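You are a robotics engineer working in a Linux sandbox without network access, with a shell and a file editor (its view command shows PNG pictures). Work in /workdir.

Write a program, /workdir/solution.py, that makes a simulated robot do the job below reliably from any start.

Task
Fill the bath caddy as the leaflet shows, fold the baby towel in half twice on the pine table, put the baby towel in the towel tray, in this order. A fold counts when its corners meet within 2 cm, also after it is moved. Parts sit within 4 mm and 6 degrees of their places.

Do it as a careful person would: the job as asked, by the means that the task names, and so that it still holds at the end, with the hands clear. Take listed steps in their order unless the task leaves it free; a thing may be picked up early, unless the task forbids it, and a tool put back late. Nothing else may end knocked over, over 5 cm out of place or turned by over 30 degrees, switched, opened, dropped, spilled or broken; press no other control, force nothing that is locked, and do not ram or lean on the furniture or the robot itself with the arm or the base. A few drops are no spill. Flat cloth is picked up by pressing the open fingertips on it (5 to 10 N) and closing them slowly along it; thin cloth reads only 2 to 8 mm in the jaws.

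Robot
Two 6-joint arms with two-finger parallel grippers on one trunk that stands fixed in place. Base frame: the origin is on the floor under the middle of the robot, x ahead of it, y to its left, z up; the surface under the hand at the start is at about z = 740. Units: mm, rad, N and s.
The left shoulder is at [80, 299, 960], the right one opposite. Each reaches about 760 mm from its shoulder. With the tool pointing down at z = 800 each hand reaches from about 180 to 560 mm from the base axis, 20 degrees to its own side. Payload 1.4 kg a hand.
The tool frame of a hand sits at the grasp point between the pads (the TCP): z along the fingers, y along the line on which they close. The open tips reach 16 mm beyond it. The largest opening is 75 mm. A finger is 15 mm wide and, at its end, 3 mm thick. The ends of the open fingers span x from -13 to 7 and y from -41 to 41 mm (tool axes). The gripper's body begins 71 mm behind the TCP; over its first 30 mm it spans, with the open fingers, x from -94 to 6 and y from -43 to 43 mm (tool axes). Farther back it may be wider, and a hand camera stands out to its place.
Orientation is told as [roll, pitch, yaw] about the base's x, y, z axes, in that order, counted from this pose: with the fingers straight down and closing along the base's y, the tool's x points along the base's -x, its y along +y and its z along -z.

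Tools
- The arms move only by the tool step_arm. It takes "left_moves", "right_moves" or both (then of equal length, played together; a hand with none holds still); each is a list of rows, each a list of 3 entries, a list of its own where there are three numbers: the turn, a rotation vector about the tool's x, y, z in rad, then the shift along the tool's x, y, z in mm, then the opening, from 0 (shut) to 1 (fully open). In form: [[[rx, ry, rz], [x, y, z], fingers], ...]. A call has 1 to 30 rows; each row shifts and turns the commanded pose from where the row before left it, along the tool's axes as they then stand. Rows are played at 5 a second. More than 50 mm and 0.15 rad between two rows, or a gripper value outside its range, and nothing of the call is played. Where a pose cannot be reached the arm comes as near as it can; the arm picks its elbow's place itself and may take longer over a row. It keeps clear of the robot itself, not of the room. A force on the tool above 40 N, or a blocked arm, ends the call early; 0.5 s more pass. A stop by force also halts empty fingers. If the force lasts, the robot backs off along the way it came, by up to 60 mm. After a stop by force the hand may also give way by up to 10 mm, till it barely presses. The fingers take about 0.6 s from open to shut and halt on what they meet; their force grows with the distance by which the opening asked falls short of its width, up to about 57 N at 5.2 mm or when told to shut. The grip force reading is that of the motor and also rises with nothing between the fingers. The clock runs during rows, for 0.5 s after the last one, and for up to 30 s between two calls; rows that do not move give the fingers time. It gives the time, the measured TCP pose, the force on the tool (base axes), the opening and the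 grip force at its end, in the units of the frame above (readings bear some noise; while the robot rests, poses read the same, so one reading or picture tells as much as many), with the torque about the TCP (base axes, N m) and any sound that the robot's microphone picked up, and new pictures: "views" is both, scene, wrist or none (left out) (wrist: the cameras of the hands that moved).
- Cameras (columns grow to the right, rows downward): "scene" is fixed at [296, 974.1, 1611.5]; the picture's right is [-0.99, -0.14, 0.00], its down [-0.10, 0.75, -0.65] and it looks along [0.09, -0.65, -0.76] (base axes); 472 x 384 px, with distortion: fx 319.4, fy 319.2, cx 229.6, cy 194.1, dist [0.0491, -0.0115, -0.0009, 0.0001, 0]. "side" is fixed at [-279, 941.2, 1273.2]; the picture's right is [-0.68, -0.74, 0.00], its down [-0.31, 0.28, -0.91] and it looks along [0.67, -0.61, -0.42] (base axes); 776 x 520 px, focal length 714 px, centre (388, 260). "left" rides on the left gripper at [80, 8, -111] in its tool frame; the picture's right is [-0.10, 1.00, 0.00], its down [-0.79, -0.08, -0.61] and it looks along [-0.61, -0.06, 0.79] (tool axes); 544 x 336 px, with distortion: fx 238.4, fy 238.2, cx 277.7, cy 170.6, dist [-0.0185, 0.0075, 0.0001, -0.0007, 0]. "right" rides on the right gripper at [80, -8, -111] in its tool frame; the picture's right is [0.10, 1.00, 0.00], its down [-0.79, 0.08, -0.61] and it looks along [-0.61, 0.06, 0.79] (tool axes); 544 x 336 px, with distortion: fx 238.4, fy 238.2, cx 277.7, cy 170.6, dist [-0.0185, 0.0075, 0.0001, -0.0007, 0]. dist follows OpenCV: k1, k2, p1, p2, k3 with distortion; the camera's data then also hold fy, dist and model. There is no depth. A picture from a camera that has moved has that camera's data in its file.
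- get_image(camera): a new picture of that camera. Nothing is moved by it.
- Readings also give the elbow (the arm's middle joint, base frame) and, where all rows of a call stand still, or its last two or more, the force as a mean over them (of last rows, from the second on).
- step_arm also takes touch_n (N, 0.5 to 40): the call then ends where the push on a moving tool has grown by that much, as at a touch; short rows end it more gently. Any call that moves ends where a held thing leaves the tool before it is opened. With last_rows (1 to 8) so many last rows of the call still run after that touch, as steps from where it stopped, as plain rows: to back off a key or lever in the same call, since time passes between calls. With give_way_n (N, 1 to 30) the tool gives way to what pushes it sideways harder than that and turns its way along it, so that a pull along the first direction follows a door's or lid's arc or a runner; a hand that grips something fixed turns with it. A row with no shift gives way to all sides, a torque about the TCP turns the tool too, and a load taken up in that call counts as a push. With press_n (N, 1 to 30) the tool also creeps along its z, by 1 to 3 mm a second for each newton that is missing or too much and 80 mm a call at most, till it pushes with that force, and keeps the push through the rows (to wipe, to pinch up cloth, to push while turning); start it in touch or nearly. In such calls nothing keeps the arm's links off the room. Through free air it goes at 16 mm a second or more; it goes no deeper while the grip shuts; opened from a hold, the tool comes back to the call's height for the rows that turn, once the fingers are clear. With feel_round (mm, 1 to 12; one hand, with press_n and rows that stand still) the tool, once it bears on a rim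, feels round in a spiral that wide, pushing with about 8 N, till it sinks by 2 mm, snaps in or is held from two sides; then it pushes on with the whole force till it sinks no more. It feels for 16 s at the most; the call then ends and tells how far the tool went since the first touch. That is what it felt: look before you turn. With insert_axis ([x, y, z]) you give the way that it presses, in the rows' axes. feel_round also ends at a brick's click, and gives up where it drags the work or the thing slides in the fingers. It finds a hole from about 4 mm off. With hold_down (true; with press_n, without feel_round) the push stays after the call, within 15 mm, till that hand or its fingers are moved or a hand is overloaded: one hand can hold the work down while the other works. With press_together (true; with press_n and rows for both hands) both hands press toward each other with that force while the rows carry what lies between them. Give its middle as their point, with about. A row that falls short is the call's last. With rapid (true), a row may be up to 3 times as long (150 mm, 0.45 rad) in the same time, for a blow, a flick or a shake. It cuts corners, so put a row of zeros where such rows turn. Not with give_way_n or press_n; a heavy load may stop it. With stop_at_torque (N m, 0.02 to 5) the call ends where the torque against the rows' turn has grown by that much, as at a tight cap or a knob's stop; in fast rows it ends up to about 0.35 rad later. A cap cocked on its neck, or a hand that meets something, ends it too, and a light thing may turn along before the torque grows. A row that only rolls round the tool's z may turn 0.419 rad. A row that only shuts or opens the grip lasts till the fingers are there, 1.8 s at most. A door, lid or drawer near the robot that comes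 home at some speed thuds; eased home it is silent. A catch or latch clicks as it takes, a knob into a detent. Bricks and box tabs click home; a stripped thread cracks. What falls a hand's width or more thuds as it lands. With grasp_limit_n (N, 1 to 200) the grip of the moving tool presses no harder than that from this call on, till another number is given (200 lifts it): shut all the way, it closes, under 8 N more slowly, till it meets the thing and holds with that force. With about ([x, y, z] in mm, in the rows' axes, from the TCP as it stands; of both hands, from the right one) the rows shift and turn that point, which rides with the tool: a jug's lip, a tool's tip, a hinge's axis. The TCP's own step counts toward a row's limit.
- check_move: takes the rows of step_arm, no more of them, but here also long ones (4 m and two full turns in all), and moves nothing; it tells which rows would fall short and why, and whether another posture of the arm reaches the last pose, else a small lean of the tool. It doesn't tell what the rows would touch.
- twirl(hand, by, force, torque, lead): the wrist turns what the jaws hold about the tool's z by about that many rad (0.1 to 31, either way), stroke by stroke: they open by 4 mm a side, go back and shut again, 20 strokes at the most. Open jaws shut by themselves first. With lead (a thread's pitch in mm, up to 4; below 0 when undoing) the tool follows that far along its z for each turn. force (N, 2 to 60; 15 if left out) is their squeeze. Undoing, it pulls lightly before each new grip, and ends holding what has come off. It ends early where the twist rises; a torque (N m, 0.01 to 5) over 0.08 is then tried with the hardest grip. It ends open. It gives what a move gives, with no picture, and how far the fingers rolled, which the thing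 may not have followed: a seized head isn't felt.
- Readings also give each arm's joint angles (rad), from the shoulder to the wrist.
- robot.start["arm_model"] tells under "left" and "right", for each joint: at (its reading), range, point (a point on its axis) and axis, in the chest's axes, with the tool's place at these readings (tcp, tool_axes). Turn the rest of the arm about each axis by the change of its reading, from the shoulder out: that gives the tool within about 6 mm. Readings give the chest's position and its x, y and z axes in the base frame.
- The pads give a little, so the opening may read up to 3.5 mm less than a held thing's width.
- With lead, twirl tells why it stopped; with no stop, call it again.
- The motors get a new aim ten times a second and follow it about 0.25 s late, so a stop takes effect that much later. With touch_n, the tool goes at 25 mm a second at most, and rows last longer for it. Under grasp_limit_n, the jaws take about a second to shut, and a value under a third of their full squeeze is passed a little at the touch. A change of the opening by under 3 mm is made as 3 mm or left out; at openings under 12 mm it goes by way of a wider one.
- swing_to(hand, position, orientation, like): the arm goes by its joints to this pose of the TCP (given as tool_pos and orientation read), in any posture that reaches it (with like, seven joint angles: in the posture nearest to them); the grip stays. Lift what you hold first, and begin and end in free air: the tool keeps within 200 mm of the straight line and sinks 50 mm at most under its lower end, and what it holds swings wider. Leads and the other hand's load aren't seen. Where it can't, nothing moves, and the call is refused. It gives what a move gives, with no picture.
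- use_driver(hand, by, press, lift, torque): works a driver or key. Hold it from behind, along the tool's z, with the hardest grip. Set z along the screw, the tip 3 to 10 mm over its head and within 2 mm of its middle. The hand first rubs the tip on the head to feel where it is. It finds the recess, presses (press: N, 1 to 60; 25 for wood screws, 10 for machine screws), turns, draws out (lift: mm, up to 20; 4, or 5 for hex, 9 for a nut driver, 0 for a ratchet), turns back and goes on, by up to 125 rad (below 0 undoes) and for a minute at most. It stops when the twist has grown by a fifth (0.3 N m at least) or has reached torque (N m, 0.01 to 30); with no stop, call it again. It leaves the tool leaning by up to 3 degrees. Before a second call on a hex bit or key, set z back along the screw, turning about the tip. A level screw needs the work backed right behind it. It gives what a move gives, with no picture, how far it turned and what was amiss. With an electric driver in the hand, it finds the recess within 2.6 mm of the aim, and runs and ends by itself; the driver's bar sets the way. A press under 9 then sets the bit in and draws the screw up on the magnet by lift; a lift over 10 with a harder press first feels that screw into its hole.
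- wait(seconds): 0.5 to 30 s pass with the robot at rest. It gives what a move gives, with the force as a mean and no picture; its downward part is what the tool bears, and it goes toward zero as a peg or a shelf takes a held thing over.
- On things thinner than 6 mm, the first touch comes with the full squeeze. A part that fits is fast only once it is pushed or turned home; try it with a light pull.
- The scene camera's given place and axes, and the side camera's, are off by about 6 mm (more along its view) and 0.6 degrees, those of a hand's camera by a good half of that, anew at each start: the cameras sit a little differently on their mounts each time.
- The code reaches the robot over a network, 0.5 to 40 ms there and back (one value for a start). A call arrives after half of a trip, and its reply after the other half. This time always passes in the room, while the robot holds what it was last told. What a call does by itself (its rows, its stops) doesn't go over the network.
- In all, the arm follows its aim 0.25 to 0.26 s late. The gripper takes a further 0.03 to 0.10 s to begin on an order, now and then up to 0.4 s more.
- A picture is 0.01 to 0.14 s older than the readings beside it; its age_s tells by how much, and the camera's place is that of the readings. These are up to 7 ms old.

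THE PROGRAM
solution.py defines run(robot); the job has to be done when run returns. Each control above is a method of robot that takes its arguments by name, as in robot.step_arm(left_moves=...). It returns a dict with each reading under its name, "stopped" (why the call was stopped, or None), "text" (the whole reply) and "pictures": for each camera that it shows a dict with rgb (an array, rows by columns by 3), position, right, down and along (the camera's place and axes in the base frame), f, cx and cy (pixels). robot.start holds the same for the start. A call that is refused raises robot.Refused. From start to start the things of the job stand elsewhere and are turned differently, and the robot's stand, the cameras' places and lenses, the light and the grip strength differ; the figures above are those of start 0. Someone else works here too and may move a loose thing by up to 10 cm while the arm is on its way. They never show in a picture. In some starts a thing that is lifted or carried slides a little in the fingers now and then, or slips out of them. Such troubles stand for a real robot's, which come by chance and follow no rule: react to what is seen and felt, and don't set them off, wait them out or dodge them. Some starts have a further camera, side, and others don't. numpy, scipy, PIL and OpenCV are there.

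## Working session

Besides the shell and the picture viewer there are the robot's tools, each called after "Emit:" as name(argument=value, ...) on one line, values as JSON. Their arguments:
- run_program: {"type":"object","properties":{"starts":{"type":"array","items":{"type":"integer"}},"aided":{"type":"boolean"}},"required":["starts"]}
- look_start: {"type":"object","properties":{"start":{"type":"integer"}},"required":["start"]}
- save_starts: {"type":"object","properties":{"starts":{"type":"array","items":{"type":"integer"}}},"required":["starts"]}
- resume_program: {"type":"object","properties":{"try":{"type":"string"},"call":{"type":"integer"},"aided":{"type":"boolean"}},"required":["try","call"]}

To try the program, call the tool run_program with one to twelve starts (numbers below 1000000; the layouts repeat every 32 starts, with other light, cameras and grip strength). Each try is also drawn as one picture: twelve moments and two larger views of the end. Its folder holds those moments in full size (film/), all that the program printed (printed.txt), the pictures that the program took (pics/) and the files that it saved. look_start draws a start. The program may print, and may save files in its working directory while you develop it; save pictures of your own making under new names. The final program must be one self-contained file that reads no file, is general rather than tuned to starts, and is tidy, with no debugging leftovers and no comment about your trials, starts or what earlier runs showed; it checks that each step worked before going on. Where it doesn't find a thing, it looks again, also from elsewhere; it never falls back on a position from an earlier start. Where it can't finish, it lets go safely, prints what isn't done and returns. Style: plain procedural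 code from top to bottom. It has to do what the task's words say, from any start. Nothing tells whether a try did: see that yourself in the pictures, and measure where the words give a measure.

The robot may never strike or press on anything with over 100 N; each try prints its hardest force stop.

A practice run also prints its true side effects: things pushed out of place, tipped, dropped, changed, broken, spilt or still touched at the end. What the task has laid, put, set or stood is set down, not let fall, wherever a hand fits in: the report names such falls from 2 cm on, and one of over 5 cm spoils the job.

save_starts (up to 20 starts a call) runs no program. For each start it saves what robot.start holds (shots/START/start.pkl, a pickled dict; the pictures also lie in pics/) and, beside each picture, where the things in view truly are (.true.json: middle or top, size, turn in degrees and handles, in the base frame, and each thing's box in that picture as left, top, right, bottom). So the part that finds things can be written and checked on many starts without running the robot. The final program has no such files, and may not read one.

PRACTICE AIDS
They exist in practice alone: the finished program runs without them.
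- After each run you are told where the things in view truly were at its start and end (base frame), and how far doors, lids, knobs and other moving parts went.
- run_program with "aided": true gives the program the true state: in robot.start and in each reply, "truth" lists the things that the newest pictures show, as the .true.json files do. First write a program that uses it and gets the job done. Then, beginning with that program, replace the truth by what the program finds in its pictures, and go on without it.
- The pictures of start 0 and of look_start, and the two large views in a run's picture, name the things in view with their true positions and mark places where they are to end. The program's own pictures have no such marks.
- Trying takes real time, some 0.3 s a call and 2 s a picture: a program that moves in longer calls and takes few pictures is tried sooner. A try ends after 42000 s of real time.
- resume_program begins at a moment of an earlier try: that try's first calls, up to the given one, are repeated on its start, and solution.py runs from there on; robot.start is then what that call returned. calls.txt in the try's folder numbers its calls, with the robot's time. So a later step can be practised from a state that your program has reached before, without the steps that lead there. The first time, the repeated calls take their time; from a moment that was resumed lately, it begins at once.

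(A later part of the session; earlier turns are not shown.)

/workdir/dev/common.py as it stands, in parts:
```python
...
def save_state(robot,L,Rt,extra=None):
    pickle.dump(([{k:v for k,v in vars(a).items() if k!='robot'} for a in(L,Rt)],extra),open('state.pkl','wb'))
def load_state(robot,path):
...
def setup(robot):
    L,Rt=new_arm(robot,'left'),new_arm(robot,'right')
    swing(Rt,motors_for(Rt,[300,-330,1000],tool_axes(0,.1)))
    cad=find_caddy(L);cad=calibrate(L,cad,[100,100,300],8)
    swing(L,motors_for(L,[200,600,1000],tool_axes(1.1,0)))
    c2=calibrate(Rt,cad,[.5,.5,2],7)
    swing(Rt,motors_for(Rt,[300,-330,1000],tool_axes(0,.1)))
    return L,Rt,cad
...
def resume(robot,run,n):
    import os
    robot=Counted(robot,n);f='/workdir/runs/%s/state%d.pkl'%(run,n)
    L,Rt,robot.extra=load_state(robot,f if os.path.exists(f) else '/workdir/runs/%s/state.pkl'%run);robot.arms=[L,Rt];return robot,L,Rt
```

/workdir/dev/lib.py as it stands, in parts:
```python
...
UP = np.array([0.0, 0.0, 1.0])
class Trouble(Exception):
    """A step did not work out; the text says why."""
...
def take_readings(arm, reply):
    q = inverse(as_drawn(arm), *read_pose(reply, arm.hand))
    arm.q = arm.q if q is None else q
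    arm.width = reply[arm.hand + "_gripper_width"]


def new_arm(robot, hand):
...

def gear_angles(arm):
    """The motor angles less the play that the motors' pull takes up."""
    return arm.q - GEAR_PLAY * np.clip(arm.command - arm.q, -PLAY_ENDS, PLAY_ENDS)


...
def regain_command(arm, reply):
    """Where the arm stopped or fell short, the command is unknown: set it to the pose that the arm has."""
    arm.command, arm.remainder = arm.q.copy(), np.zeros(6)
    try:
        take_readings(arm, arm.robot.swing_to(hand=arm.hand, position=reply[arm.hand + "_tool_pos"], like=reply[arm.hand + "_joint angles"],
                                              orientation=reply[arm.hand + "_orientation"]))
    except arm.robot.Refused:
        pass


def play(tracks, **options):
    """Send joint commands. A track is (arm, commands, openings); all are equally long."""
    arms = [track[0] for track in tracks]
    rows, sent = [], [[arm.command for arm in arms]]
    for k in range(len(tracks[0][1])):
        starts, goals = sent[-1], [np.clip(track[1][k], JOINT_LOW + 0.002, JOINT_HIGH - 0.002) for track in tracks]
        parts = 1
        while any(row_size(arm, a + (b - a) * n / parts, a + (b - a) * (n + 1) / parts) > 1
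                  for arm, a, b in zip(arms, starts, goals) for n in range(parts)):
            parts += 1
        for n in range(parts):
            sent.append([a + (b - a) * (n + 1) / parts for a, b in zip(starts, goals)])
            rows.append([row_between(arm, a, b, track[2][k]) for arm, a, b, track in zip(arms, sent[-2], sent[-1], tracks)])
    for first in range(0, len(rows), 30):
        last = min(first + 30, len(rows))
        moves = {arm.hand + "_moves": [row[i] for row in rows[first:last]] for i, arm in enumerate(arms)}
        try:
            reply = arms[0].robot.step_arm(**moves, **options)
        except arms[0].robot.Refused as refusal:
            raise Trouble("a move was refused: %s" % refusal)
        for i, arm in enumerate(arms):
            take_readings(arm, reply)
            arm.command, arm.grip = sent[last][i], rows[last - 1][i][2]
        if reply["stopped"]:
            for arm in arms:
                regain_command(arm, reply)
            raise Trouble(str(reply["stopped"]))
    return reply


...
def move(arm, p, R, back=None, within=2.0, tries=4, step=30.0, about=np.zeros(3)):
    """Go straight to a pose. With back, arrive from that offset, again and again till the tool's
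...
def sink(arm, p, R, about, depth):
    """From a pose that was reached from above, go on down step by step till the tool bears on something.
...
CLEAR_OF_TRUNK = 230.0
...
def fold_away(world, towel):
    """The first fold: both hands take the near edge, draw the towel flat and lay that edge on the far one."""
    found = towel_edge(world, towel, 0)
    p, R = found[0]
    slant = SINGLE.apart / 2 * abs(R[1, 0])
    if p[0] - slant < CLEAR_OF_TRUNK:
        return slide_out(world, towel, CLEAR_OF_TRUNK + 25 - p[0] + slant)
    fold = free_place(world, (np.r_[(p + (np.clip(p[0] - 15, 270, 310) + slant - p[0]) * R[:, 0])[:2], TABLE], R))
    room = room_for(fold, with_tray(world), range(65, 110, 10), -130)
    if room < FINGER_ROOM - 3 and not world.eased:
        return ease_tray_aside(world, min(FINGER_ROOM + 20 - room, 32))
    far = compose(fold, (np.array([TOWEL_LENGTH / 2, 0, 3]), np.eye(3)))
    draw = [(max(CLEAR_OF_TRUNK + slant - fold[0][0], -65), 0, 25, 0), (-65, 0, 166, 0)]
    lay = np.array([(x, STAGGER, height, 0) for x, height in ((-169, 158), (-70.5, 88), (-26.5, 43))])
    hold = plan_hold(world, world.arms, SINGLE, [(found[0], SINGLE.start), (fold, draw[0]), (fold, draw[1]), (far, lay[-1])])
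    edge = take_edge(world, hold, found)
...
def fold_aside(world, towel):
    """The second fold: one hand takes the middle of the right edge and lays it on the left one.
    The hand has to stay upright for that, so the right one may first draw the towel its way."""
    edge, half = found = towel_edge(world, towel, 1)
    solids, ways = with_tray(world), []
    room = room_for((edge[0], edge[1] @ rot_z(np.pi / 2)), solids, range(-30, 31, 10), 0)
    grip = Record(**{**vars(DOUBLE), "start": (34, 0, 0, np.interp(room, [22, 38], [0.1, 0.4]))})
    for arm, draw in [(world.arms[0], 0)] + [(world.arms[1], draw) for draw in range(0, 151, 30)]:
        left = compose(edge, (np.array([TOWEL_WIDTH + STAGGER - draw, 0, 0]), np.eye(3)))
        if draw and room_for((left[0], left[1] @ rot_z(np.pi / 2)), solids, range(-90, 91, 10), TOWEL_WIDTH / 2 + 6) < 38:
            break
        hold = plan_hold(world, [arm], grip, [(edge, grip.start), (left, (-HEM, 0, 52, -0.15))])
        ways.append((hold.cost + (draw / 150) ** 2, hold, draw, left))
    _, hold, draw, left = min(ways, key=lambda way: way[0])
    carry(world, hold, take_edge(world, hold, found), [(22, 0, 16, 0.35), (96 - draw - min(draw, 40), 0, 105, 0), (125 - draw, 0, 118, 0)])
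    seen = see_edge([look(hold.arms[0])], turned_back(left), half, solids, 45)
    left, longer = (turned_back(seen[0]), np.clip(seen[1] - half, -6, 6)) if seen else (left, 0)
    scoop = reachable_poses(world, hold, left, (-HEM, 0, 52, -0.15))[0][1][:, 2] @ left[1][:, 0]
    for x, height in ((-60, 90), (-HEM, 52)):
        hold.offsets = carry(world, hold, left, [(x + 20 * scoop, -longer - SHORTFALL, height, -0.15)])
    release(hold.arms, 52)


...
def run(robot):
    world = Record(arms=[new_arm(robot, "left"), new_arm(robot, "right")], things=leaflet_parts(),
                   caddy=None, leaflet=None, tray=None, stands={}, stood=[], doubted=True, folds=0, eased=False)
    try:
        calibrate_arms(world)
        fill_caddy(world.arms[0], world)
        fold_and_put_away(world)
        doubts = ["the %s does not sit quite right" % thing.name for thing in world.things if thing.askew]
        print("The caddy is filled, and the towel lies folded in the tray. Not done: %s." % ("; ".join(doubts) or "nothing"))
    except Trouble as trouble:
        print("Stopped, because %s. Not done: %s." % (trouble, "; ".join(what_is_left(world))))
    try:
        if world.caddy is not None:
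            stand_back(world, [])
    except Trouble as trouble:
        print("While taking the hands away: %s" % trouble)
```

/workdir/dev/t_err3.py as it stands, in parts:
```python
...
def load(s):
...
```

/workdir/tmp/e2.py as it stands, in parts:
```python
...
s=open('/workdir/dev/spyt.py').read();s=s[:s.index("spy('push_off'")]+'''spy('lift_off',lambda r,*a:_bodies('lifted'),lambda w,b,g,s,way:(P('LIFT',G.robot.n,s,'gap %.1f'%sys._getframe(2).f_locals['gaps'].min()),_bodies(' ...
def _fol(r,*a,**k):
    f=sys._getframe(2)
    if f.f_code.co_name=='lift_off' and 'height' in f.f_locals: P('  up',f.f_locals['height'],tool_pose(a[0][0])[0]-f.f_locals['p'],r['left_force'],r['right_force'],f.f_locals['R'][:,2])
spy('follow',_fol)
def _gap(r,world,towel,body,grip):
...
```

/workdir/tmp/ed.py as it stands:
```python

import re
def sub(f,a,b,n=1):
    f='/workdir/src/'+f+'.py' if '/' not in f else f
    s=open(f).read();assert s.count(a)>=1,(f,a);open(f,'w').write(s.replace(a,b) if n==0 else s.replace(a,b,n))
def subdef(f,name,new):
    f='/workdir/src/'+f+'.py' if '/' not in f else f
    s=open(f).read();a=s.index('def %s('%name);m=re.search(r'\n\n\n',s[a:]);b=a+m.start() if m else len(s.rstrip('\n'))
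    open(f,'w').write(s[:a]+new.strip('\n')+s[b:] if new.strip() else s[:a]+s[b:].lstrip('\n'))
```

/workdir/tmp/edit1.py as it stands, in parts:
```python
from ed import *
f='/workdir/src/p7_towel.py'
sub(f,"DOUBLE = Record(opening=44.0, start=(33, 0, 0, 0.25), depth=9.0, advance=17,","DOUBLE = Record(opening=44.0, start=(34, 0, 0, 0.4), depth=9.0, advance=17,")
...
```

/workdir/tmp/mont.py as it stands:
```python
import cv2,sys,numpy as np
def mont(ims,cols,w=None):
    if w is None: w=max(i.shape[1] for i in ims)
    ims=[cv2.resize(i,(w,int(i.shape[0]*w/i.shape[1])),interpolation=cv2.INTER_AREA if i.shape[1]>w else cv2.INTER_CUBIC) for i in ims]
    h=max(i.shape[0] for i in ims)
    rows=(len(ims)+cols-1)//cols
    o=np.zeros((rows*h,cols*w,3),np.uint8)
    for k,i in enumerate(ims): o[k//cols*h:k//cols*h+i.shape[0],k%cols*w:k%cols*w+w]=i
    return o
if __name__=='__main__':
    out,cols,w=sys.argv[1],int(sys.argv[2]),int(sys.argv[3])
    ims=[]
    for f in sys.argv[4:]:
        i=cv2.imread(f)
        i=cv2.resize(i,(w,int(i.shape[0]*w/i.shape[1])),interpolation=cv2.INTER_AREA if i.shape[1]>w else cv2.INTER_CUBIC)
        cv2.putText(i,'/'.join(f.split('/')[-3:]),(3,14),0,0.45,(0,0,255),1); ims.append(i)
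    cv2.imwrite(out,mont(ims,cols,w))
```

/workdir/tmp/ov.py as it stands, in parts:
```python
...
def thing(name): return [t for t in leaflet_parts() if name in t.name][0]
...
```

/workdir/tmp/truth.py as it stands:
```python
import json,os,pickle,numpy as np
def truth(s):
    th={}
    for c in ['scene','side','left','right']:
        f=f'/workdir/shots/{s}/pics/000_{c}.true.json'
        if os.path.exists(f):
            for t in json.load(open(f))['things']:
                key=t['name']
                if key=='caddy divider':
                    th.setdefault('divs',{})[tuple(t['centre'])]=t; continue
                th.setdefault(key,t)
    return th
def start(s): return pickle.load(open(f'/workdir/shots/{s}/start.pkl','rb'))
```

View /workdir/tmp/a.png

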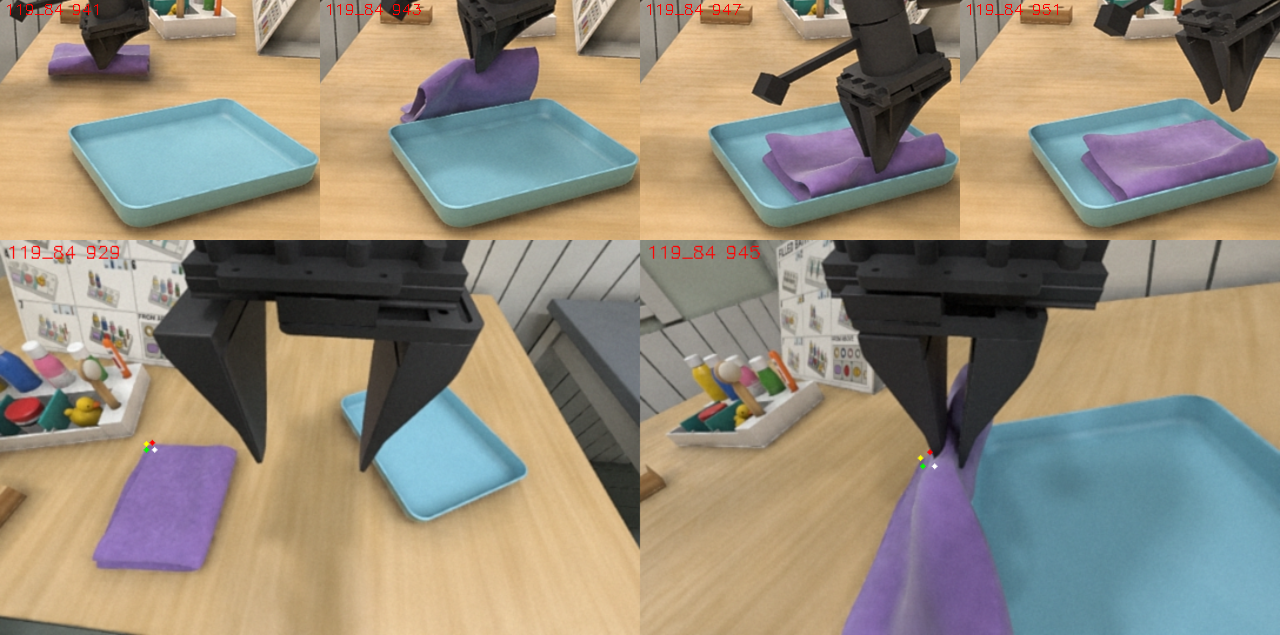

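```bash
cd /workdir/tmp; python3 - <<'E'
from data import *
for d in sorted(glob.glob('/workdir/runs/119_*')):
    n=[l.split()[2] for l in open(d+'/log.txt') if l.startswith('STAGE')][0]
    a=pickle.load(open(d+'/state%s.pkl'%n,'rb'))[0]
    print(d[-2:],'stop' if 'stopped in' in open(d+'/printed.txt').read().split('towel')[0] else '    ',(a[1]['trim'].mean(0)*1000).round(),((a[1]['command']-a[1]['q'])*1000).round(),[l.split()[1:3] for l in open(d+'/log.txt') if l.startswith('REGAIN')])
E
```

```text
29      [ 0.  2. -3.  1. -1.  1.] [ -9.  22. -22.  19. -14. -11.] []
33      [ 0.  1. -2.  1. -1.  0.] [ -9. -28.   9. -12. -19.  12.] [['381', 'left'], ['791', 'left'], ['792', 'right']]
36      [-1.  1. -0. -1. -0. -0.] [ 3. 19. 23.  7. 14. -7.] []
37      [ 0.  2. -2.  0.  0.  1.] [ -7.  28. -31.  28. -21. -16.] [['665', 'left'], ['666', 'right'], ['669', 'left'], ['670', 'right']]
51 stop [ 0. -8. -4.  5.  5. -2.] [  5. -51.  11.  31.  31. -18.] [['29', 'left'], ['283', 'left']]
54      [-1.  0. -2.  1. -0.  1.] [ -6. -29.  12.  16. -18. -15.] []
71 stop [-4. -0. -7.  4.  8.  5.] [-22.  20. -36.  38.  43.  22.] [['201', 'left']]
72      [-1.  2. -5.  2. -1. -1.] [ -7.  23.  14.  16. -13.  15.] [['292', 'left'], ['294', 'left'], ['322', 'left']]
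75 stop [-1. -0. -2.  1. -1. -1.] [ -7. -28.  15. -19. -12.  14.] [['858', 'left'], ['859', 'right']]
79      [ 0.  3. -3.  1. -0.  0.] [ -4. -26.  15.  24. -18.  13.] []
84 stop [ 0. -7. -1.  3. -5.  6.] [ -4. -39. -29.  29. -32.  30.] [['661', 'left'], ['949', 'right']]
87      [ 0.  1. -2.  0.  0.  1.] [  2.  22. -20.  21.  16.  15.] []
```

```bash
cd /workdir/tmp && python3 - <<'E'
from ed import *
sub('p1_arm','''            for arm in arms:
                regain_command(arm, reply)
            raise Trouble(str''','''            for arm in arms[0].both:
                regain_command(arm, reply)
            raise Trouble(str''')
sub('p1_arm','''    """Where the arm stopped or fell short, the command is unknown: set it to the pose that the arm has."""
''','''    """Where either arm was stopped, or this one fell short, its command is unknown: set it to the pose that the arm has."""
    take_readings(arm, reply)
''')
sub('p1_arm','''def gear_angles(arm):''','''def new_arms(robot):
    both = [new_arm(robot, "left"), new_arm(robot, "right")]
    for arm in both:
        arm.both = both
    return both


def gear_angles(arm):''')
sub('p8_run','[new_arm(robot, "left"), new_arm(robot, "right")]','new_arms(robot)')
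f='/workdir/dev/common.py'
sub(f,"if k!='robot'","if k not in('robot','both')",0)
sub(f,"L,Rt=new_arm(robot,'left'),new_arm(robot,'right')","L,Rt=new_arms(robot)")
sub(f,"robot.arms=[L,Rt];return","robot.arms=L.both=Rt.both=[L,Rt];return")
f='p7_towel'
sub(f,'(np.clip(p[0] - 15, 270, 310) + slant - p[0])','(CLEAR_OF_TRUNK + 42 + slant - p[0])')
sub(f,'range(0, 151, 30)]','range(0, 211, 30)]')
sub(f,'(draw / 150) ** 2','(draw / 200) ** 2')
E
cd ..; sed -n 56,96p runs/119_start75/log.txt | cut -c1-190; cat src/p6_caddy.py
```

```text
PLAN 207 soap final c8 (1, 0) l0.5 [546.5 558.3 739.7]
  refit 210 soap 0.98 s0.98 n66 e-1,2,-0 y-1 t0/0
  refit 213 soap 0.93 s0.93 n69 e-0,1,-1 y-1 t0/0
  move 215 [ 0.4 -2.8 -1.7]
  refit 217 soap 0.81 s0.81 n80 e-1,2,0 y1 t0/0
 picked 221 True w 35.4 ['s0.92 n66'] [ 1.  -1.8  0.5]
  hand 224 ['s0.94 n65'] e-0,2,3 y0 t2/0 d [ 0.1 -0.1  0. ] [ 1.3 12.9 -2.4] w 35.4
  caddy cs0.94 n101 (array([0.3, 1. , 1.2]), array([ 3.1, -7.2, -9.5]))
  hand 229 ['s0.94 n71'] e3,0,1 y-0 t8/8 d [ 0.1 -0.1  0.1] [ 4.6 10.  -3. ] w 35.4
  caddy cs0.98 n101 (array([-0.7, -1.2, -0.1]), array([-2.9,  5.7,  5.3]))
  SINK 245 h 2.2 miss [-0.6  0.1 -0.9] at [-0.8 -0.6] end [ 0.4 -0.9]
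  hand 247 ['s0.00 n0', 's0.06 n30'] e3,0,0 y-0 t8/9 d [0. 0. 0.] [0. 0. 0.] w 35.4
  caddy cs0.91 n99 (array([ 0.3, -0.2, -1.1]), array([ 2.6,  1.1, -2.6]))
 letgo 247 z 5.8 None
  caddy cs0.99 n177 (array([-0.5,  0.5,  2.2]), array([0.2, 4.2, 3.5]))
  caddy cs0.99 n67 (array([-0.6,  1.8,  1.9]), array([-3.8,  0.7,  3.8]))
 FINAL 259 soap False s0.80 n150 (array([ 0.2, -4.2,  1.8]), -178, 't1') TRUE off [ 1.  -6.   0.5] yaw 1 tilt 0
PLAN 259 soap final c12 (1, 0) l0.6 [572.4 444.9 747.8]
  caddy cs0.99 n94 (array([ 14. , -11.6,   4.4]), array([ -1.2,  -8.4, -20.5]))
  caddy cs0.94 n130 (array([-6.4,  4.5,  3.6]), array([-0. , -2.3,  7. ]))
  move 267 [ 0.1  2.7 -0.5]
  caddy cs0.83 n106 (array([1. , 1.9, 2.4]), array([ 4.6, -6.2,  1.9]))
  move 270 [-0.9  0.9 -1.8]
 picked 273 True w 35.4 ['s0.00 n0'] [0.  0.6 0. ]
  SINK 279 h -0.4 miss [0.7 0.7 0.7] at [-2.2 -0.8] end [-2.2 -0.8]
 letgo 279 z 4.4 [-3.3, -1.5, 3.3]
  caddy cs0.99 n187 (array([-7.8,  3.1,  2.1]), array([0.9, 2.1, 6.7]))
  caddy cs0.99 n68 (array([-1.3,  2.5,  2.1]), array([-2.8, -2.9,  3. ]))
 FINAL 291 soap False s0.78 n151 (array([-0.3, -3.8,  1.2]), -179, 't1') TRUE off [-0.  -5.   0.5] yaw 0 tilt 0
PLAN 291 soap final c11 (1, 0) l0.6 [572.6 445.7 747.2]
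  caddy cs0.99 n94 (array([ 14.3, -12.2,   4.1]), array([ -1. , -10.1, -16.6]))
  caddy cs0.95 n129 (array([-6.8,  5.6,  3.3]), array([-2.9, -3.8,  3.2]))
  caddy cs0.78 n97 (array([1.3, 1.2, 2.3]), array([ 3.7, -3. ,  1.4]))
  move 305 [-2.3  1.7 -3.9]
 picked 308 True w 35.7 ['s0.00 n0'] [0. 2. 0.]
  SINK 313 h -0.3 miss [-0.7 -0.1  0.5] at [-1.9  1.1] end [-1.8  0.8]
 letgo 313 z 4.0 [-2.4, -1.3, 2.7]
  caddy cs0.99 n190 (array([-7.4,  3.1,  2.5]), array([0.7, 3. , 8.9]))
  caddy cs1.00 n69 (array([-0.9,  1.5,  3.2]), array([-2. , -2.5,  4.8]))
 FINAL 325 soap True s0.76 n152 (array([-1.1, -2.8,  0.9]), 180, 't1') TRUE off [-1.  -4.   0.5] yaw 0 tilt 0
== cream jar mark 325


# --------------------------------------------------------- filling the caddy

OVER_ALL = TABLE + 145
SURVEY = [((260, 330, 990), 0, -0.1), ((270, 620, 990), 0.5, 0.1), ((430, 600, 1000), 0.4, 0.4), ((430, 330, 1000), 0, 0.15)]
FURTHER = [((400, 120, 990), -0.2, 0.2), ((230, 170, 1000), -0.3, -0.05), ((330, 480, 990), 1.3, 0.1), ((370, 740, 990), 0.9, 0.65),
           ((540, 450, 990), 0.2, 0.45), ((450, 380, 960), -1.0, 0.1)]


def carried_spheres(arm, thing=None, held=None):
    spheres = hand_spheres(max(arm.grip * 75, arm.width))
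    if thing:
        points = placed(thing.points[::len(thing.points) // 70 + 1], held)
        spheres = np.vstack([spheres, np.c_[points, np.ones(len(points))]])
    return spheres


def travel(arm, world, pose, thing=None, held=None):
    """Go over to above a tool pose. Gives the postures that lead down to it."""
    goal = motors_for(arm, *pose)
    if slack(goal) < 0:
        raise Trouble("a pose is out of reach")
    up, over, down = route(arm, obstacles(world, [thing]), carried_spheres(arm, thing, held), goal, TABLE + 60 if thing else OVER_ALL)
    follow((arm, up + over), rest=2, learn=0.15)
    return down


def levelled(pose):
    return pose[0], rot_z(yaw_of(pose[1]))


def note_pose(world, thing, pose):
    thing.pose = pose
    world.stood.append(pose[0])
    if thing.stand and is_upright(pose) and not in_caddy(world, pose[0]):
        world.stands[thing.name] = (levelled(pose), [thing.stand])


def refit(views, world, thing):
    """Fit a resting thing anew: as it was, where its colours are, and turned. Gives the share of its
    outline that the pictures bear out; inf if too little of it is in sight."""
    p, R = thing.pose
    if is_upright(thing.pose):
        p, R = levelled((np.r_[p[:2], TABLE + (FLOOR if in_caddy(world, p) else thing.foot)], R))
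    screens = obstacles(world, [thing])
    fit = fit_resting(views, thing, (p, R), 10, screens, 2)
    spots = np.r_[fit.pose[0][:2], p[2]] + grid(np.zeros(3), 27, 27, 3) @ rot_z(yaw_of(fit.pose[1])).T
    scores, guesses = probe_scores(views, colour_probes(thing), spots, fit.pose[1]), []
    if scores.max() > scores[len(scores) // 2] + 0.04:
        guesses.append((spots[scores.argmax()], R))
    if thing.alike < YAWS and not thing.socket and fit.share < 0.8 and fit.count >= 25:
        guesses += [(spots[scores.argmax()], rot_z(k * np.pi / 4) @ R) for k in range(1, 8 // thing.alike)]
    other = max((fit_resting(views, thing, guess, 10, screens, 2) for guess in guesses), key=lambda other: other.support, default=fit)
    fit = other if other.share > fit.share + 0.05 and other.support > fit.support + 3 else fit
    if fit.count >= 25 and fit.share > 0.45 and np.linalg.norm(fit.pose[0] - p) < 42:
        note_pose(world, thing, fit.pose)
    return fit.share if fit.count >= 45 or fit.share > 0.45 else np.inf


def see_caddy(view, world, caddy, spread, screens):
    """The caddy's pose as this picture shows it, from a guess; the world's caddy follows it."""
    for doubt in (spread, 8):
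        fit, share, count, _ = fit_caddy(view, caddy, [doubt, doubt, doubt / 2 + 1, 8, 8, 4 * doubt], (2 * doubt + 3, 6, 4, 2, 2), screens)
        if share > 0.55 and count > 30 or share > 0.8 and count > 13:
            move_caddy(world, fit)
            return fit
    if share < 0.35 and in_sight(view, project(view, placed(CADDY_EDGES[0], caddy))).sum() > 170:
        raise Trouble("the caddy is not where it was")
    return caddy


def move_caddy(world, pose):
    level = np.r_[pose[0][:2], TABLE], rot_z(yaw_of(pose[1]))
    for thing in world.things:
        if is_near_place(world, thing):
            thing.pose = compose(level, compose(invert(world.caddy), thing.pose))
    world.caddy = level


def contents(world, held=(), moved=(np.zeros(3), np.eye(3))):
    """The solids of the things, with those in the caddy moved by a pose."""
    found = [*held] + [(compose(moved, thing.pose) if thing.placed else thing.pose, thing.solids) for thing in world.things if thing.pose is not None]
    return gather(found) if found else None


def locate_caddy(views, world):
    """Find the caddy anew if it has been moved."""
    def best_fit(poses):
        screens = [contents(world, [], compose(pose, invert(world.caddy))) for pose in poses]
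        return max((fit_caddy(view, pose, [8, 8, 4, 8, 8, 50], (16, 10, 6, 4, 2, 2), screen) for view in views for pose, screen in zip(poses, screens)),
                   key=lambda fit: fit[1] * fit[2])

    fit = best_fit([world.caddy])
    if fit[1] < 0.55 or fit[2] < 70:
        top = [[x, y, 40] for x in range(-128, 129, 16) for y in (13, 67)] + [[x, y, 40] for x in (103, 129) for y in range(-66, 10, 12)]
        wood = [[x, y, 0] for x in range(-128, 129, 16) for y in (-85, 85)] + [[x, y, 0] for x in (-147, 147) for y in range(-64, 65, 16)]
        probes, spots = [(np.array(top, float), "white"), (np.array(wood, float), "pine")], grid(world.caddy[0], 132, 132, 6)
        scores = [(probe_scores(views, probes, spots, turn), turn) for turn in (world.caddy[1] @ rot_z(yaw) for yaw in np.radians(np.arange(-45, 46, 3)))]
        fit = best_fit([(spots[score.argmax()], turn) for score, turn in sorted(scores, key=lambda item: -item[0].max())[:5]])
    if fit[1] > 0.55 and fit[2] > 70:
        move_caddy(world, fit[0])


def locate(views, world, tipped):
    """Find in the pictures whichever things are not where they were known to be."""
    locate_caddy(views, world)
    for thing in world.things:
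        if thing.pose is not None and not thing.placed and refit(views, world, thing) < 0.3:
            thing.pose = None
    for thing in sorted((thing for thing in world.things if thing.pose is None), key=lambda thing: (thing.foot, -thing.solids[0][6])):
        beside = [p + 55 * rot_z(turn)[:, 0] for (p, _), _ in world.stands.values() for turn in np.arange(8) * np.pi / 4]
        fits = [search_thing(views, thing, np.eye(3), bodies(world), beside if thing.stand else [])]
        fits += [search_thing(views, thing, tip, bodies(world), []) for tip in thing.fallen if tipped]
        if any(fits):
            note_pose(world, thing, max(filter(None, fits), key=lambda fit: fit.support).pose)


def survey(arm, world):
    """Look over the table, and from further places while a thing is missing."""
    views, world.doubted = [], False
    for places in (SURVEY, FURTHER):
        for point, yaw, lean in places:
            follow((arm, travel(arm, world, lifted(arm, (point, tool_axes(yaw, lean)), 0))), rest=2, learn=0.15)
            views.append(look(arm))
        if world.leaflet is None:
            world.leaflet = find_leaflet(views)[0]
        locate(views, world, places is FURTHER)
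        if all(thing.pose is not None for thing in world.things):
            return


def as_planned(arm, world, thing, planned):
    """Look, and tell whether the thing and its neighbours are where the plan took them to be.
    What is in the caddy is half hidden, and goes by where the caddy is seen."""
    view = look(arm)
    if is_near_place(world, thing):
        see_caddy(view, world, world.caddy, 4, contents(world))
    for other in [other for other in world.things if other.pose is not None and not is_near_place(world, other)]:
        near = other.alarms < 2 and np.linalg.norm(other.pose[0] - planned[0]) < 220
        if (near or other is thing) and refit([view], world, other) < (0.25 if other is thing else 0.1):
            other.pose, other.alarms, world.doubted = None, other.alarms + 1, True
            return False
    return np.linalg.norm(thing.pose[0] - planned[0]) < 28


def back_out(arm, distance=APPROACH):
    p, R = tool_pose(arm)
    follow((arm, line(arm, (p, R), (p - distance * R[:, 2], R), 18)), learn=0.15)


def holds(arm):
    return arm.grip == 0 and arm.width > 0.4


def pick_up(arm, world, thing, grasp):
    """Grip a thing. Gives its pose in the tool's frame, or None if things were not as planned."""
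    planned, opening = thing.pose, min(grasp.width + 2 * grip_gap(world, thing), 75)
    arm.grip = opening / 75
    p, R = compose(planned, grasp.tool)
    down = travel(arm, world, (p - APPROACH * R[:, 2], R))
    if len(down) > 1 and not as_planned(arm, world, thing, planned):
        return None
    follow((arm, down), rest=2)
    for back in (30, 0):
        if not as_planned(arm, world, thing, planned):
            back_out(arm, APPROACH - 30 if back == 0 else 1)
            return None
        p, R = compose(thing.pose, grasp.tool)
        move(arm, p - back * R[:, 2], R, -14 * R[:, 2], within=3.0 if back else 1.8, step=15)
    set_fingers(arm, 0, grasp_limit_n=thing.squeeze)
    if not holds(arm) or not -7 < arm.width - grasp.width < 5:
        set_fingers(arm, max(opening, min(arm.width + 6, 75)))
        back_out(arm)
        return None
    return see_gripped(look(arm), world, thing, grasp)


def jaws_frame(view, grasp):
    """The point between the jaws at which a thing is held, with y along the closing line and z upward."""
    return placed(placed(grasp.point, invert(grasp.tool)), view.tool), axes_about(view.tool[1][:, 1], UP)


def hand_freedom(view, pose, grasp, shifts, turns):
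    """How a held thing's pose may be wrong: across the jaws, between them and away from the camera,
    and turned about the gripped point sideways, about the closing line and about the upright."""
    point, axes = jaws_frame(view, grasp)
    return np.hstack([freedom(pose, shifts, [], (point, axes_about(axes[:, 1], pose[0] - view.p))), freedom(pose, [], turns, (point, axes))])


def see_gripped(view, world, thing, grasp):
    """The pose in the tool's frame of a thing that the jaws have just shut on."""
    closing = view.tool[1][:, 1]
    pose = thing.pose[0] - closing * ((placed(grasp.point, thing.pose) - view.tool[0]) @ closing), thing.pose[1]
    ways = hand_freedom(view, pose, grasp, [1.5, 0.8, 0.5], thing.sway)
    fit, share, _ = fit_outline([view], thing.parts, pose, ways, obstacles(world, [thing]), (8, 5, 3, 2, 2), sheen=0.5)
    return compose(invert(view.tool), fit if share > 0.4 else pose)


def axes_about(y, z):
    """Axes with this y, and their z as near as can be to the given one."""
    x = unit(np.cross(y, z))
    return np.column_stack([x, y, np.cross(x, y)])


def see_in_hand(view, world, thing, grasp, gripped):
    """The held thing's pose in the tool's frame, from a picture, and whether it has slid since it was gripped.
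    Its distance from the camera shows least well, and is changed only by a slide."""
    (p, R), screens, slides = compose(view.tool, gripped), obstacles(world, [thing]), []
    ways = hand_freedom(view, (p, R), grasp, [1.0, 0.8, 1.0], np.multiply(thing.sway, (1, 1.5, 0.4)))
    firm, share, _ = fit_outline([view], thing.parts, (p, R), ways, screens, (5, 3, 2, 2), sheen=0.5)
    for drop in range(-10, 31 if share < 0.78 else -10, 10):
        ways = freedom((p - drop * UP, R), [1.0, 0.8, 6], np.maximum(thing.sway, (0, 70, 0)), jaws_frame(view, grasp))
        fit = fit_outline([view], thing.parts, (p - drop * UP, R), ways, screens, (12, 8, 5, 3, 2, 2), sheen=0.5)
        slides.append((fit[1] * min(fit[2] / 30, 1) - 0.002 * abs(drop), fit[0]))
    worth, slid = max(slides, key=lambda slide: slide[0], default=(0, None))
    if worth > max(share + 0.11, 0.45):
        return compose(invert(view.tool), slid), True
    return compose(invert(view.tool), firm) if share > 0.35 else gripped, False


def likeliest_error(ray, misses, rim):
    """The error of a held thing's measured foot that is most worth allowing for, when the foot met the rim
    at these measured offsets from its place. It is largest along the camera's ray."""
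    draws = np.random.default_rng(0).standard_t(4, (1200, 4))
    errors = 0.8 * draws[:, :3] + 2.5 * draws[:, 3:] * ray
    weights = np.ones(len(errors))
    for offset in misses:
        weights *= 1 - 0.85 * ramp(-np.linalg.norm((offset + errors)[:, :2], axis=1), -1.6, 1.8)
    if misses:
        weights *= 0.02 + np.exp(-((np.clip(np.median(misses, 0)[2] - rim + 0.7, -6, 6) + errors[:, 2]) / 3) ** 2)
    near = np.exp(-((errors[:, None, :2] - errors[:, :2]) ** 2).sum(2) / 3) * weights
    best = near.sum(1).argmax()
    return np.r_[errors[best, :2], np.average(errors[:, 2], weights=near[best])] if misses else np.zeros(3)


def let_go(arm, world, thing, grasp):
    """Open as far as the neighbours allow, and back out."""
    solids = obstacles(world, [thing])
    gap = next((gap for gap in (8, 6, 4, 3) if clearance(arm_spheres(arm, arm.q, hand_spheres(grasp.width + 2 * gap)), solids) > 2), RELEASE_GAP)
    set_fingers(arm, min(grasp.width + 2 * gap, 75), rows=2)
    back_out(arm)


def put_down(arm, world, thing, plan, hold):
    """Carry the held thing to the plan's goal and set it down there. Where it meets a rim it is lifted,
    and tried where the touches so far leave the most hope. What has no hole to guide it is measured before it is let go."""
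    inside, caddy, error, misses = compose(invert(world.caddy), plan.goal), world.caddy, np.zeros(3), []
    tight = thing.socket and (plan.final or thing.stand is not None and is_upright(plan.goal))
    rim = thing.rim if plan.final else thing.stand[6] if tight else 0
    hover = max(rim, 34) + 5 if tight else 50 + FLOOR - placed(thing.points, inside)[:, 2].min() if plan.final else 10

    def tool_at(height):
        p, R = compose(caddy, inside) if plan.final else plan.goal
        return compose((p + height * UP - error, R), invert(hold.seen))

    def measure(spread):
        nonlocal caddy
        view = look(arm)
        if not holds(arm):
            raise Trouble("it slipped out of the fingers")
        hold.seen, slid = see_in_hand(view, world, thing, plan.grasp, hold.gripped)
        if slid:
            hold.gripped = hold.seen
            misses.clear()
        if plan.final:
            caddy = see_caddy(view, world, caddy, spread, contents(world, [(compose(view.tool, hold.seen), thing.solids)]))
        return unit(compose(view.tool, hold.seen)[0] - view.p)

    measure(3)
    down = travel(arm, world, tool_at(56), thing, hold.seen)
    if len(down) > 1:
        measure(5)
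    follow((arm, down), rest=2)
    ray = measure(4)
    for attempt in range(14 if tight else 6):
        error = likeliest_error(ray, misses, rim)
        for again in range(3):
            move(arm, *tool_at(hover), 12 * UP, within=1.0 if tight else 1.6, step=15, about=hold.seen[0])
            if tight and attempt == again == 0:
                measure(2)
            if np.linalg.norm(miss(arm, *tool_at(hover), hold.seen[0])[:2]) < (1.1 if tight else 2):
                break
        offset = hover * UP + sink(arm, *tool_at(hover), hold.seen[0], hover + (1 if thing.socket else 3))
        if tight and 8 <= offset[2] < rim - 5:
            offset += sink(arm, *tool_pose(arm), hold.seen[0], offset[2] - 2)
        landed = there = offset[2] < 8 or tight and sum(way[2] < rim - 9 for way in [offset, *misses]) > 1 and offset[2] < rim - 9
        if landed and plan.final and not tight:
            error, misses[:] = np.zeros(3), []
            measure(2)
            there = np.linalg.norm(miss(arm, *tool_at(0), hold.seen[0])[:2]) < 2.2 + 0.25 * attempt
        if there:
            thing.pose = compose(tool_pose(arm), hold.seen)
            return let_go(arm, world, thing, plan.grasp)
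        follow((arm, line(arm, tool_pose(arm), tool_at(hover + 6), 9, hold.seen[0])), learn=0)
        if not landed:
            misses.append(offset - error)
            ray = measure(2)
    raise Trouble("it did not go into its place")


def look_at_caddy(arm, world, postures):
    """Pictures from some postures (None: from here), with their poses set right by what they show of the caddy."""
    views, fits = [], []
    for q in postures:
        if q is not None:
            follow((arm, travel(arm, world, forward(arm, q + arm.offsets))), rest=2)
        views.append(look(arm))
        fits.append(see_caddy(views[-1], world, world.caddy, 4, contents(world)))
    for view, fit in zip(views, fits):
        view.p, view.R = compose(compose(world.caddy, invert(fit)), (view.p, view.R))
    return views


def sits_right(views, world, thing, leeway):
    """Measure a thing at its place in the caddy, and tell whether it sits within a share of what is allowed;
    None if too little of it is in sight."""
    place = place_of(world.caddy, thing)
    start = place[0], rot_z(yaw_of(thing.pose[1]))
    middle = (thing.points.max(0) + thing.points.min(0)) / 2 * UP
    tilt = 80 if thing.socket and len(views) > 1 else 25
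    ways = freedom(start, [3, 3, 1.2] if thing.socket else [5, 5, 1.2], [tilt, tilt, 100], (place[0] + 20 * UP, np.eye(3)))
    pose, share, count = fit_outline(views, thing.parts, start, ways, obstacles(world, [thing]))
    if count < 25:
        return None
    thing.pose = pose if share > 0.33 else None
    off = 0 if thing.socket else np.linalg.norm((placed(middle, pose) - place[0])[:2])
    lean = 1.15 * np.linalg.norm(pose[1][:2, 2]) if thing.name == "thermometer" and len(views) > 1 else 0
    return share > 0.33 and max(off / 4, np.degrees(max(abs(turn_off(thing, pose, place)), lean)) / 6) < leeway


def overlooks(arm, world, thing):
    """Postures, one from each side, in which the hand's camera has the steepest and freest view of a thing's place."""
    place, solids, best = place_of(world.caddy, thing), obstacles(world, [thing]), {}
    points = placed(thing.points[::len(thing.points) // 40 + 1], place)
    for yaw, lean, aside in product(np.arange(-1.8, 1.9, 0.4), np.arange(0, 1, 0.1), (-0.6, -0.3, 0, 0.3, 0.6)):
        R = rot_z(heading(arm, place[0])) @ rot_y(-lean) @ tool_axes(yaw)
        ray = R @ unit(np.array([-0.25, aside, 0.95]))
        eye = points.mean(0) - 290 * ray
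        p = eye - R @ arm.mount[0]
        q = motors_for(arm, p, R)
        if slack(q) > 0.05 and elbow_bend(arm, q) > 0.8 and p[2] > OVER_ALL + 20:
            best[yaw > 0] = min(best.get(yaw > 0, (9, q)), (ray[2] + screened(eye, points, solids).mean(), q), key=lambda item: item[0])
    return [q for _, q in best.values()]


def is_in_place(arm, world, thing, leeway):
    """Check a thing that has just been put in; one that no hole guides, from above."""
    postures = [] if thing.socket else overlooks(arm, world, thing)
    return sits_right(look_at_caddy(arm, world, postures or [None]), world, thing, leeway) in (True, None)


def lift(arm, height):
    p, R = tool_pose(arm)
    follow((arm, line(arm, (p, R), (p + height * UP, R), 12)))


def set_right(arm, world, thing, plan, held):
    """Bring the held thing, a little lifted, to its place close by, or give it the plan's direction where it stands."""
    start, (p, R) = tool_pose(arm), compose(tool_pose(arm), held)
    if plan.final:
        place = place_of(world.caddy, thing)
        goal = np.r_[place[0][:2], p[2]], rot_z(yaw_of(R) - turn_off(thing, (p, R), place))
    else:
        goal = p, plan.goal[1]
    p, R = compose(goal, invert(held))
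    stops = [start, (start[0] + 8 * UP, start[1]), (p + 8 * UP, R)] + [(p, R)] * thing.socket
    follow((arm, [q for a, b in zip(stops, stops[1:]) for q in line(arm, a, b, 15, held[0])]), learn=0)
    if not thing.socket:
        move(arm, p + 7 * UP, R, 12 * UP, within=1.2, step=15, about=held[0])
        sink(arm, p + 7 * UP, R, held[0], 7)
    thing.pose = compose(tool_pose(arm), held)
    let_go(arm, world, thing, plan.grasp)


def transfer(arm, world, thing, plan):
    """Carry out one plan; a thing that can't be set down there is put back. Tells whether it could be gripped."""
    near = np.linalg.norm((plan.goal[0] - thing.pose[0])[:2]) < (8 if thing.socket else 15) and is_upright(thing.pose)
    held = pick_up(arm, world, thing, plan.grasp)
    if held is None:
        return False
    if near:
        set_right(arm, world, thing, plan, held)
        return True
    hold, back = Record(gripped=held, seen=held), Record(grasp=plan.grasp, goal=levelled(compose(tool_pose(arm), held)), final=False)
    was_upright, thing.pose, thing.placed = is_upright(thing.pose), None, False
    try:
        lift(arm, 45)
        put_down(arm, world, thing, plan, hold)
    except Trouble:
        if holds(arm) and was_upright:
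            put_down(arm, world, thing, back, hold)
        raise
    return True


def recover(arm, world):
    """Lower whatever is still held till it rests, let go and get clear."""
    p, R = tool_pose(arm)
    try:
        if holds(arm):
            sink(arm, p, R, np.zeros(3), min(p[2] - TABLE - 15, 90))
    except Trouble as trouble:
        print("While letting go: %s" % trouble)
    try:
        set_fingers(arm, min(arm.width + 6, 75), rows=2)
        back_out(arm, 40)
    except Trouble as trouble:
        print("While getting clear: %s" % trouble)
    world.doubted = True


def fill_in(arm, world, thing):
    """Bring one thing to its place in the caddy. One that is nearly there and can't be set better is left as it lies."""
    for attempt in range(8):
        if thing.pose is None or world.doubted:
            survey(arm, world)
        if thing.pose is None:
            raise Trouble("the " + thing.name + " was not found")
        moved, plan = next_move(arm, world, thing)
        if np.isinf(plan.cost):
            break
        try:
            if transfer(arm, world, moved, plan) and plan.final:
                thing.placed = is_in_place(arm, world, thing, min(0.68 + 0.04 * attempt, 0.85))
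        except Trouble as trouble:
            print("While moving the %s: %s" % (moved.name, trouble))
            moved.spurned.append(plan.grasp.key)
            recover(arm, world)
        if thing.placed:
            return
    if not is_near_place(world, thing):
        raise Trouble("the " + thing.name + " could not be brought to its place")
    thing.placed = thing.askew = True


def fill_caddy(arm, world):
    """Put all things into the caddy, look it over, and set right what doesn't sit right."""
    for attempt in range(4):
        for thing in world.things:
            if not thing.placed:
                fill_in(arm, world, thing)
        views = look_at_caddy(arm, world, calibration_postures(arm, world.caddy, 4))
        for thing in world.things:
            right = sits_right(views, world, thing, 0.92) in (True, None)
            thing.askew = not right and is_near_place(world, thing) and (thing.askew or attempt == 3)
            thing.placed = right or thing.askew
        if all(thing.placed for thing in world.things):
            return
    raise Trouble("not all things are in the caddy")
```

```bash
cd /workdir/tmp && python3 - <<'E'
from ed import *
sub('p6_caddy','''    if not thing.socket:
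        move(arm, p + 7 * UP, R, 12 * UP, within=1.2, step=15, about=held[0])
        sink(arm, p + 7 * UP, R, held[0], 7)
''','''    aim = p + 7 * UP
    for attempt in range(0 if thing.socket else 3):
        move(arm, aim, R, 12 * UP, within=1.2, step=15, about=held[0])
        error = (aim + sink(arm, aim, R, held[0], 7) - p) * [1, 1, 0]
        if np.linalg.norm(error) < 1.3:
            break
        aim = aim - 0.7 * error
''')
E
grep -E 'SNAP|STAGE' ../runs/119_start36/log.txt | cut -c1-100; python3 sw.py 260 290,190,800 119_36:0:0,1,2,3; cp a.png b.png;  python3 sw.py 330 330,190,810 119_36:0:3,4,5,6; cp a.png c.png; python3 sw.py 400 400,180,790 119_37:0:0,1,2,3;python3 -c "
import cv2,numpy as np
cv2.imwrite('a.png',np.vstack([cv2.imread(x+'.png') for x in 'bca']))"
```

```text
SNAP flat 689 [234 189 747 216 -66 743 552 -55 743 561 172 743] 770.0 0.95
STAGE 0 709
SNAP fold1 720 [249 171 748 249 -66 743 583 -90 743 586 169 743] 753.0 0.97
STAGE 0 736
SNAP grip 749 [271 167 748 257 -54 750 571 -94 743 579 166 743] 759.0 0.94
SNAP carry 751 [273 173 760 261 -60 764 571 -92 743 576 168 743] 772.0 0.96
SNAP carry 753 [215 160 904 203 -75 910 440 -90 743 442 168 743] 918.0 0.73
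SNAP carry 759 [363 180 837 361 -61 830 432 -90 743 445 168 743] 842.0 0.51
SNAP carry 765 [404 184 787 396 -59 788 432 -91 743 446 168 743] 795.0 0.51
SNAP fold1 769 [405 177 778 437 -60 749 432 -91 743 446 168 743] 789.0 0.51
```

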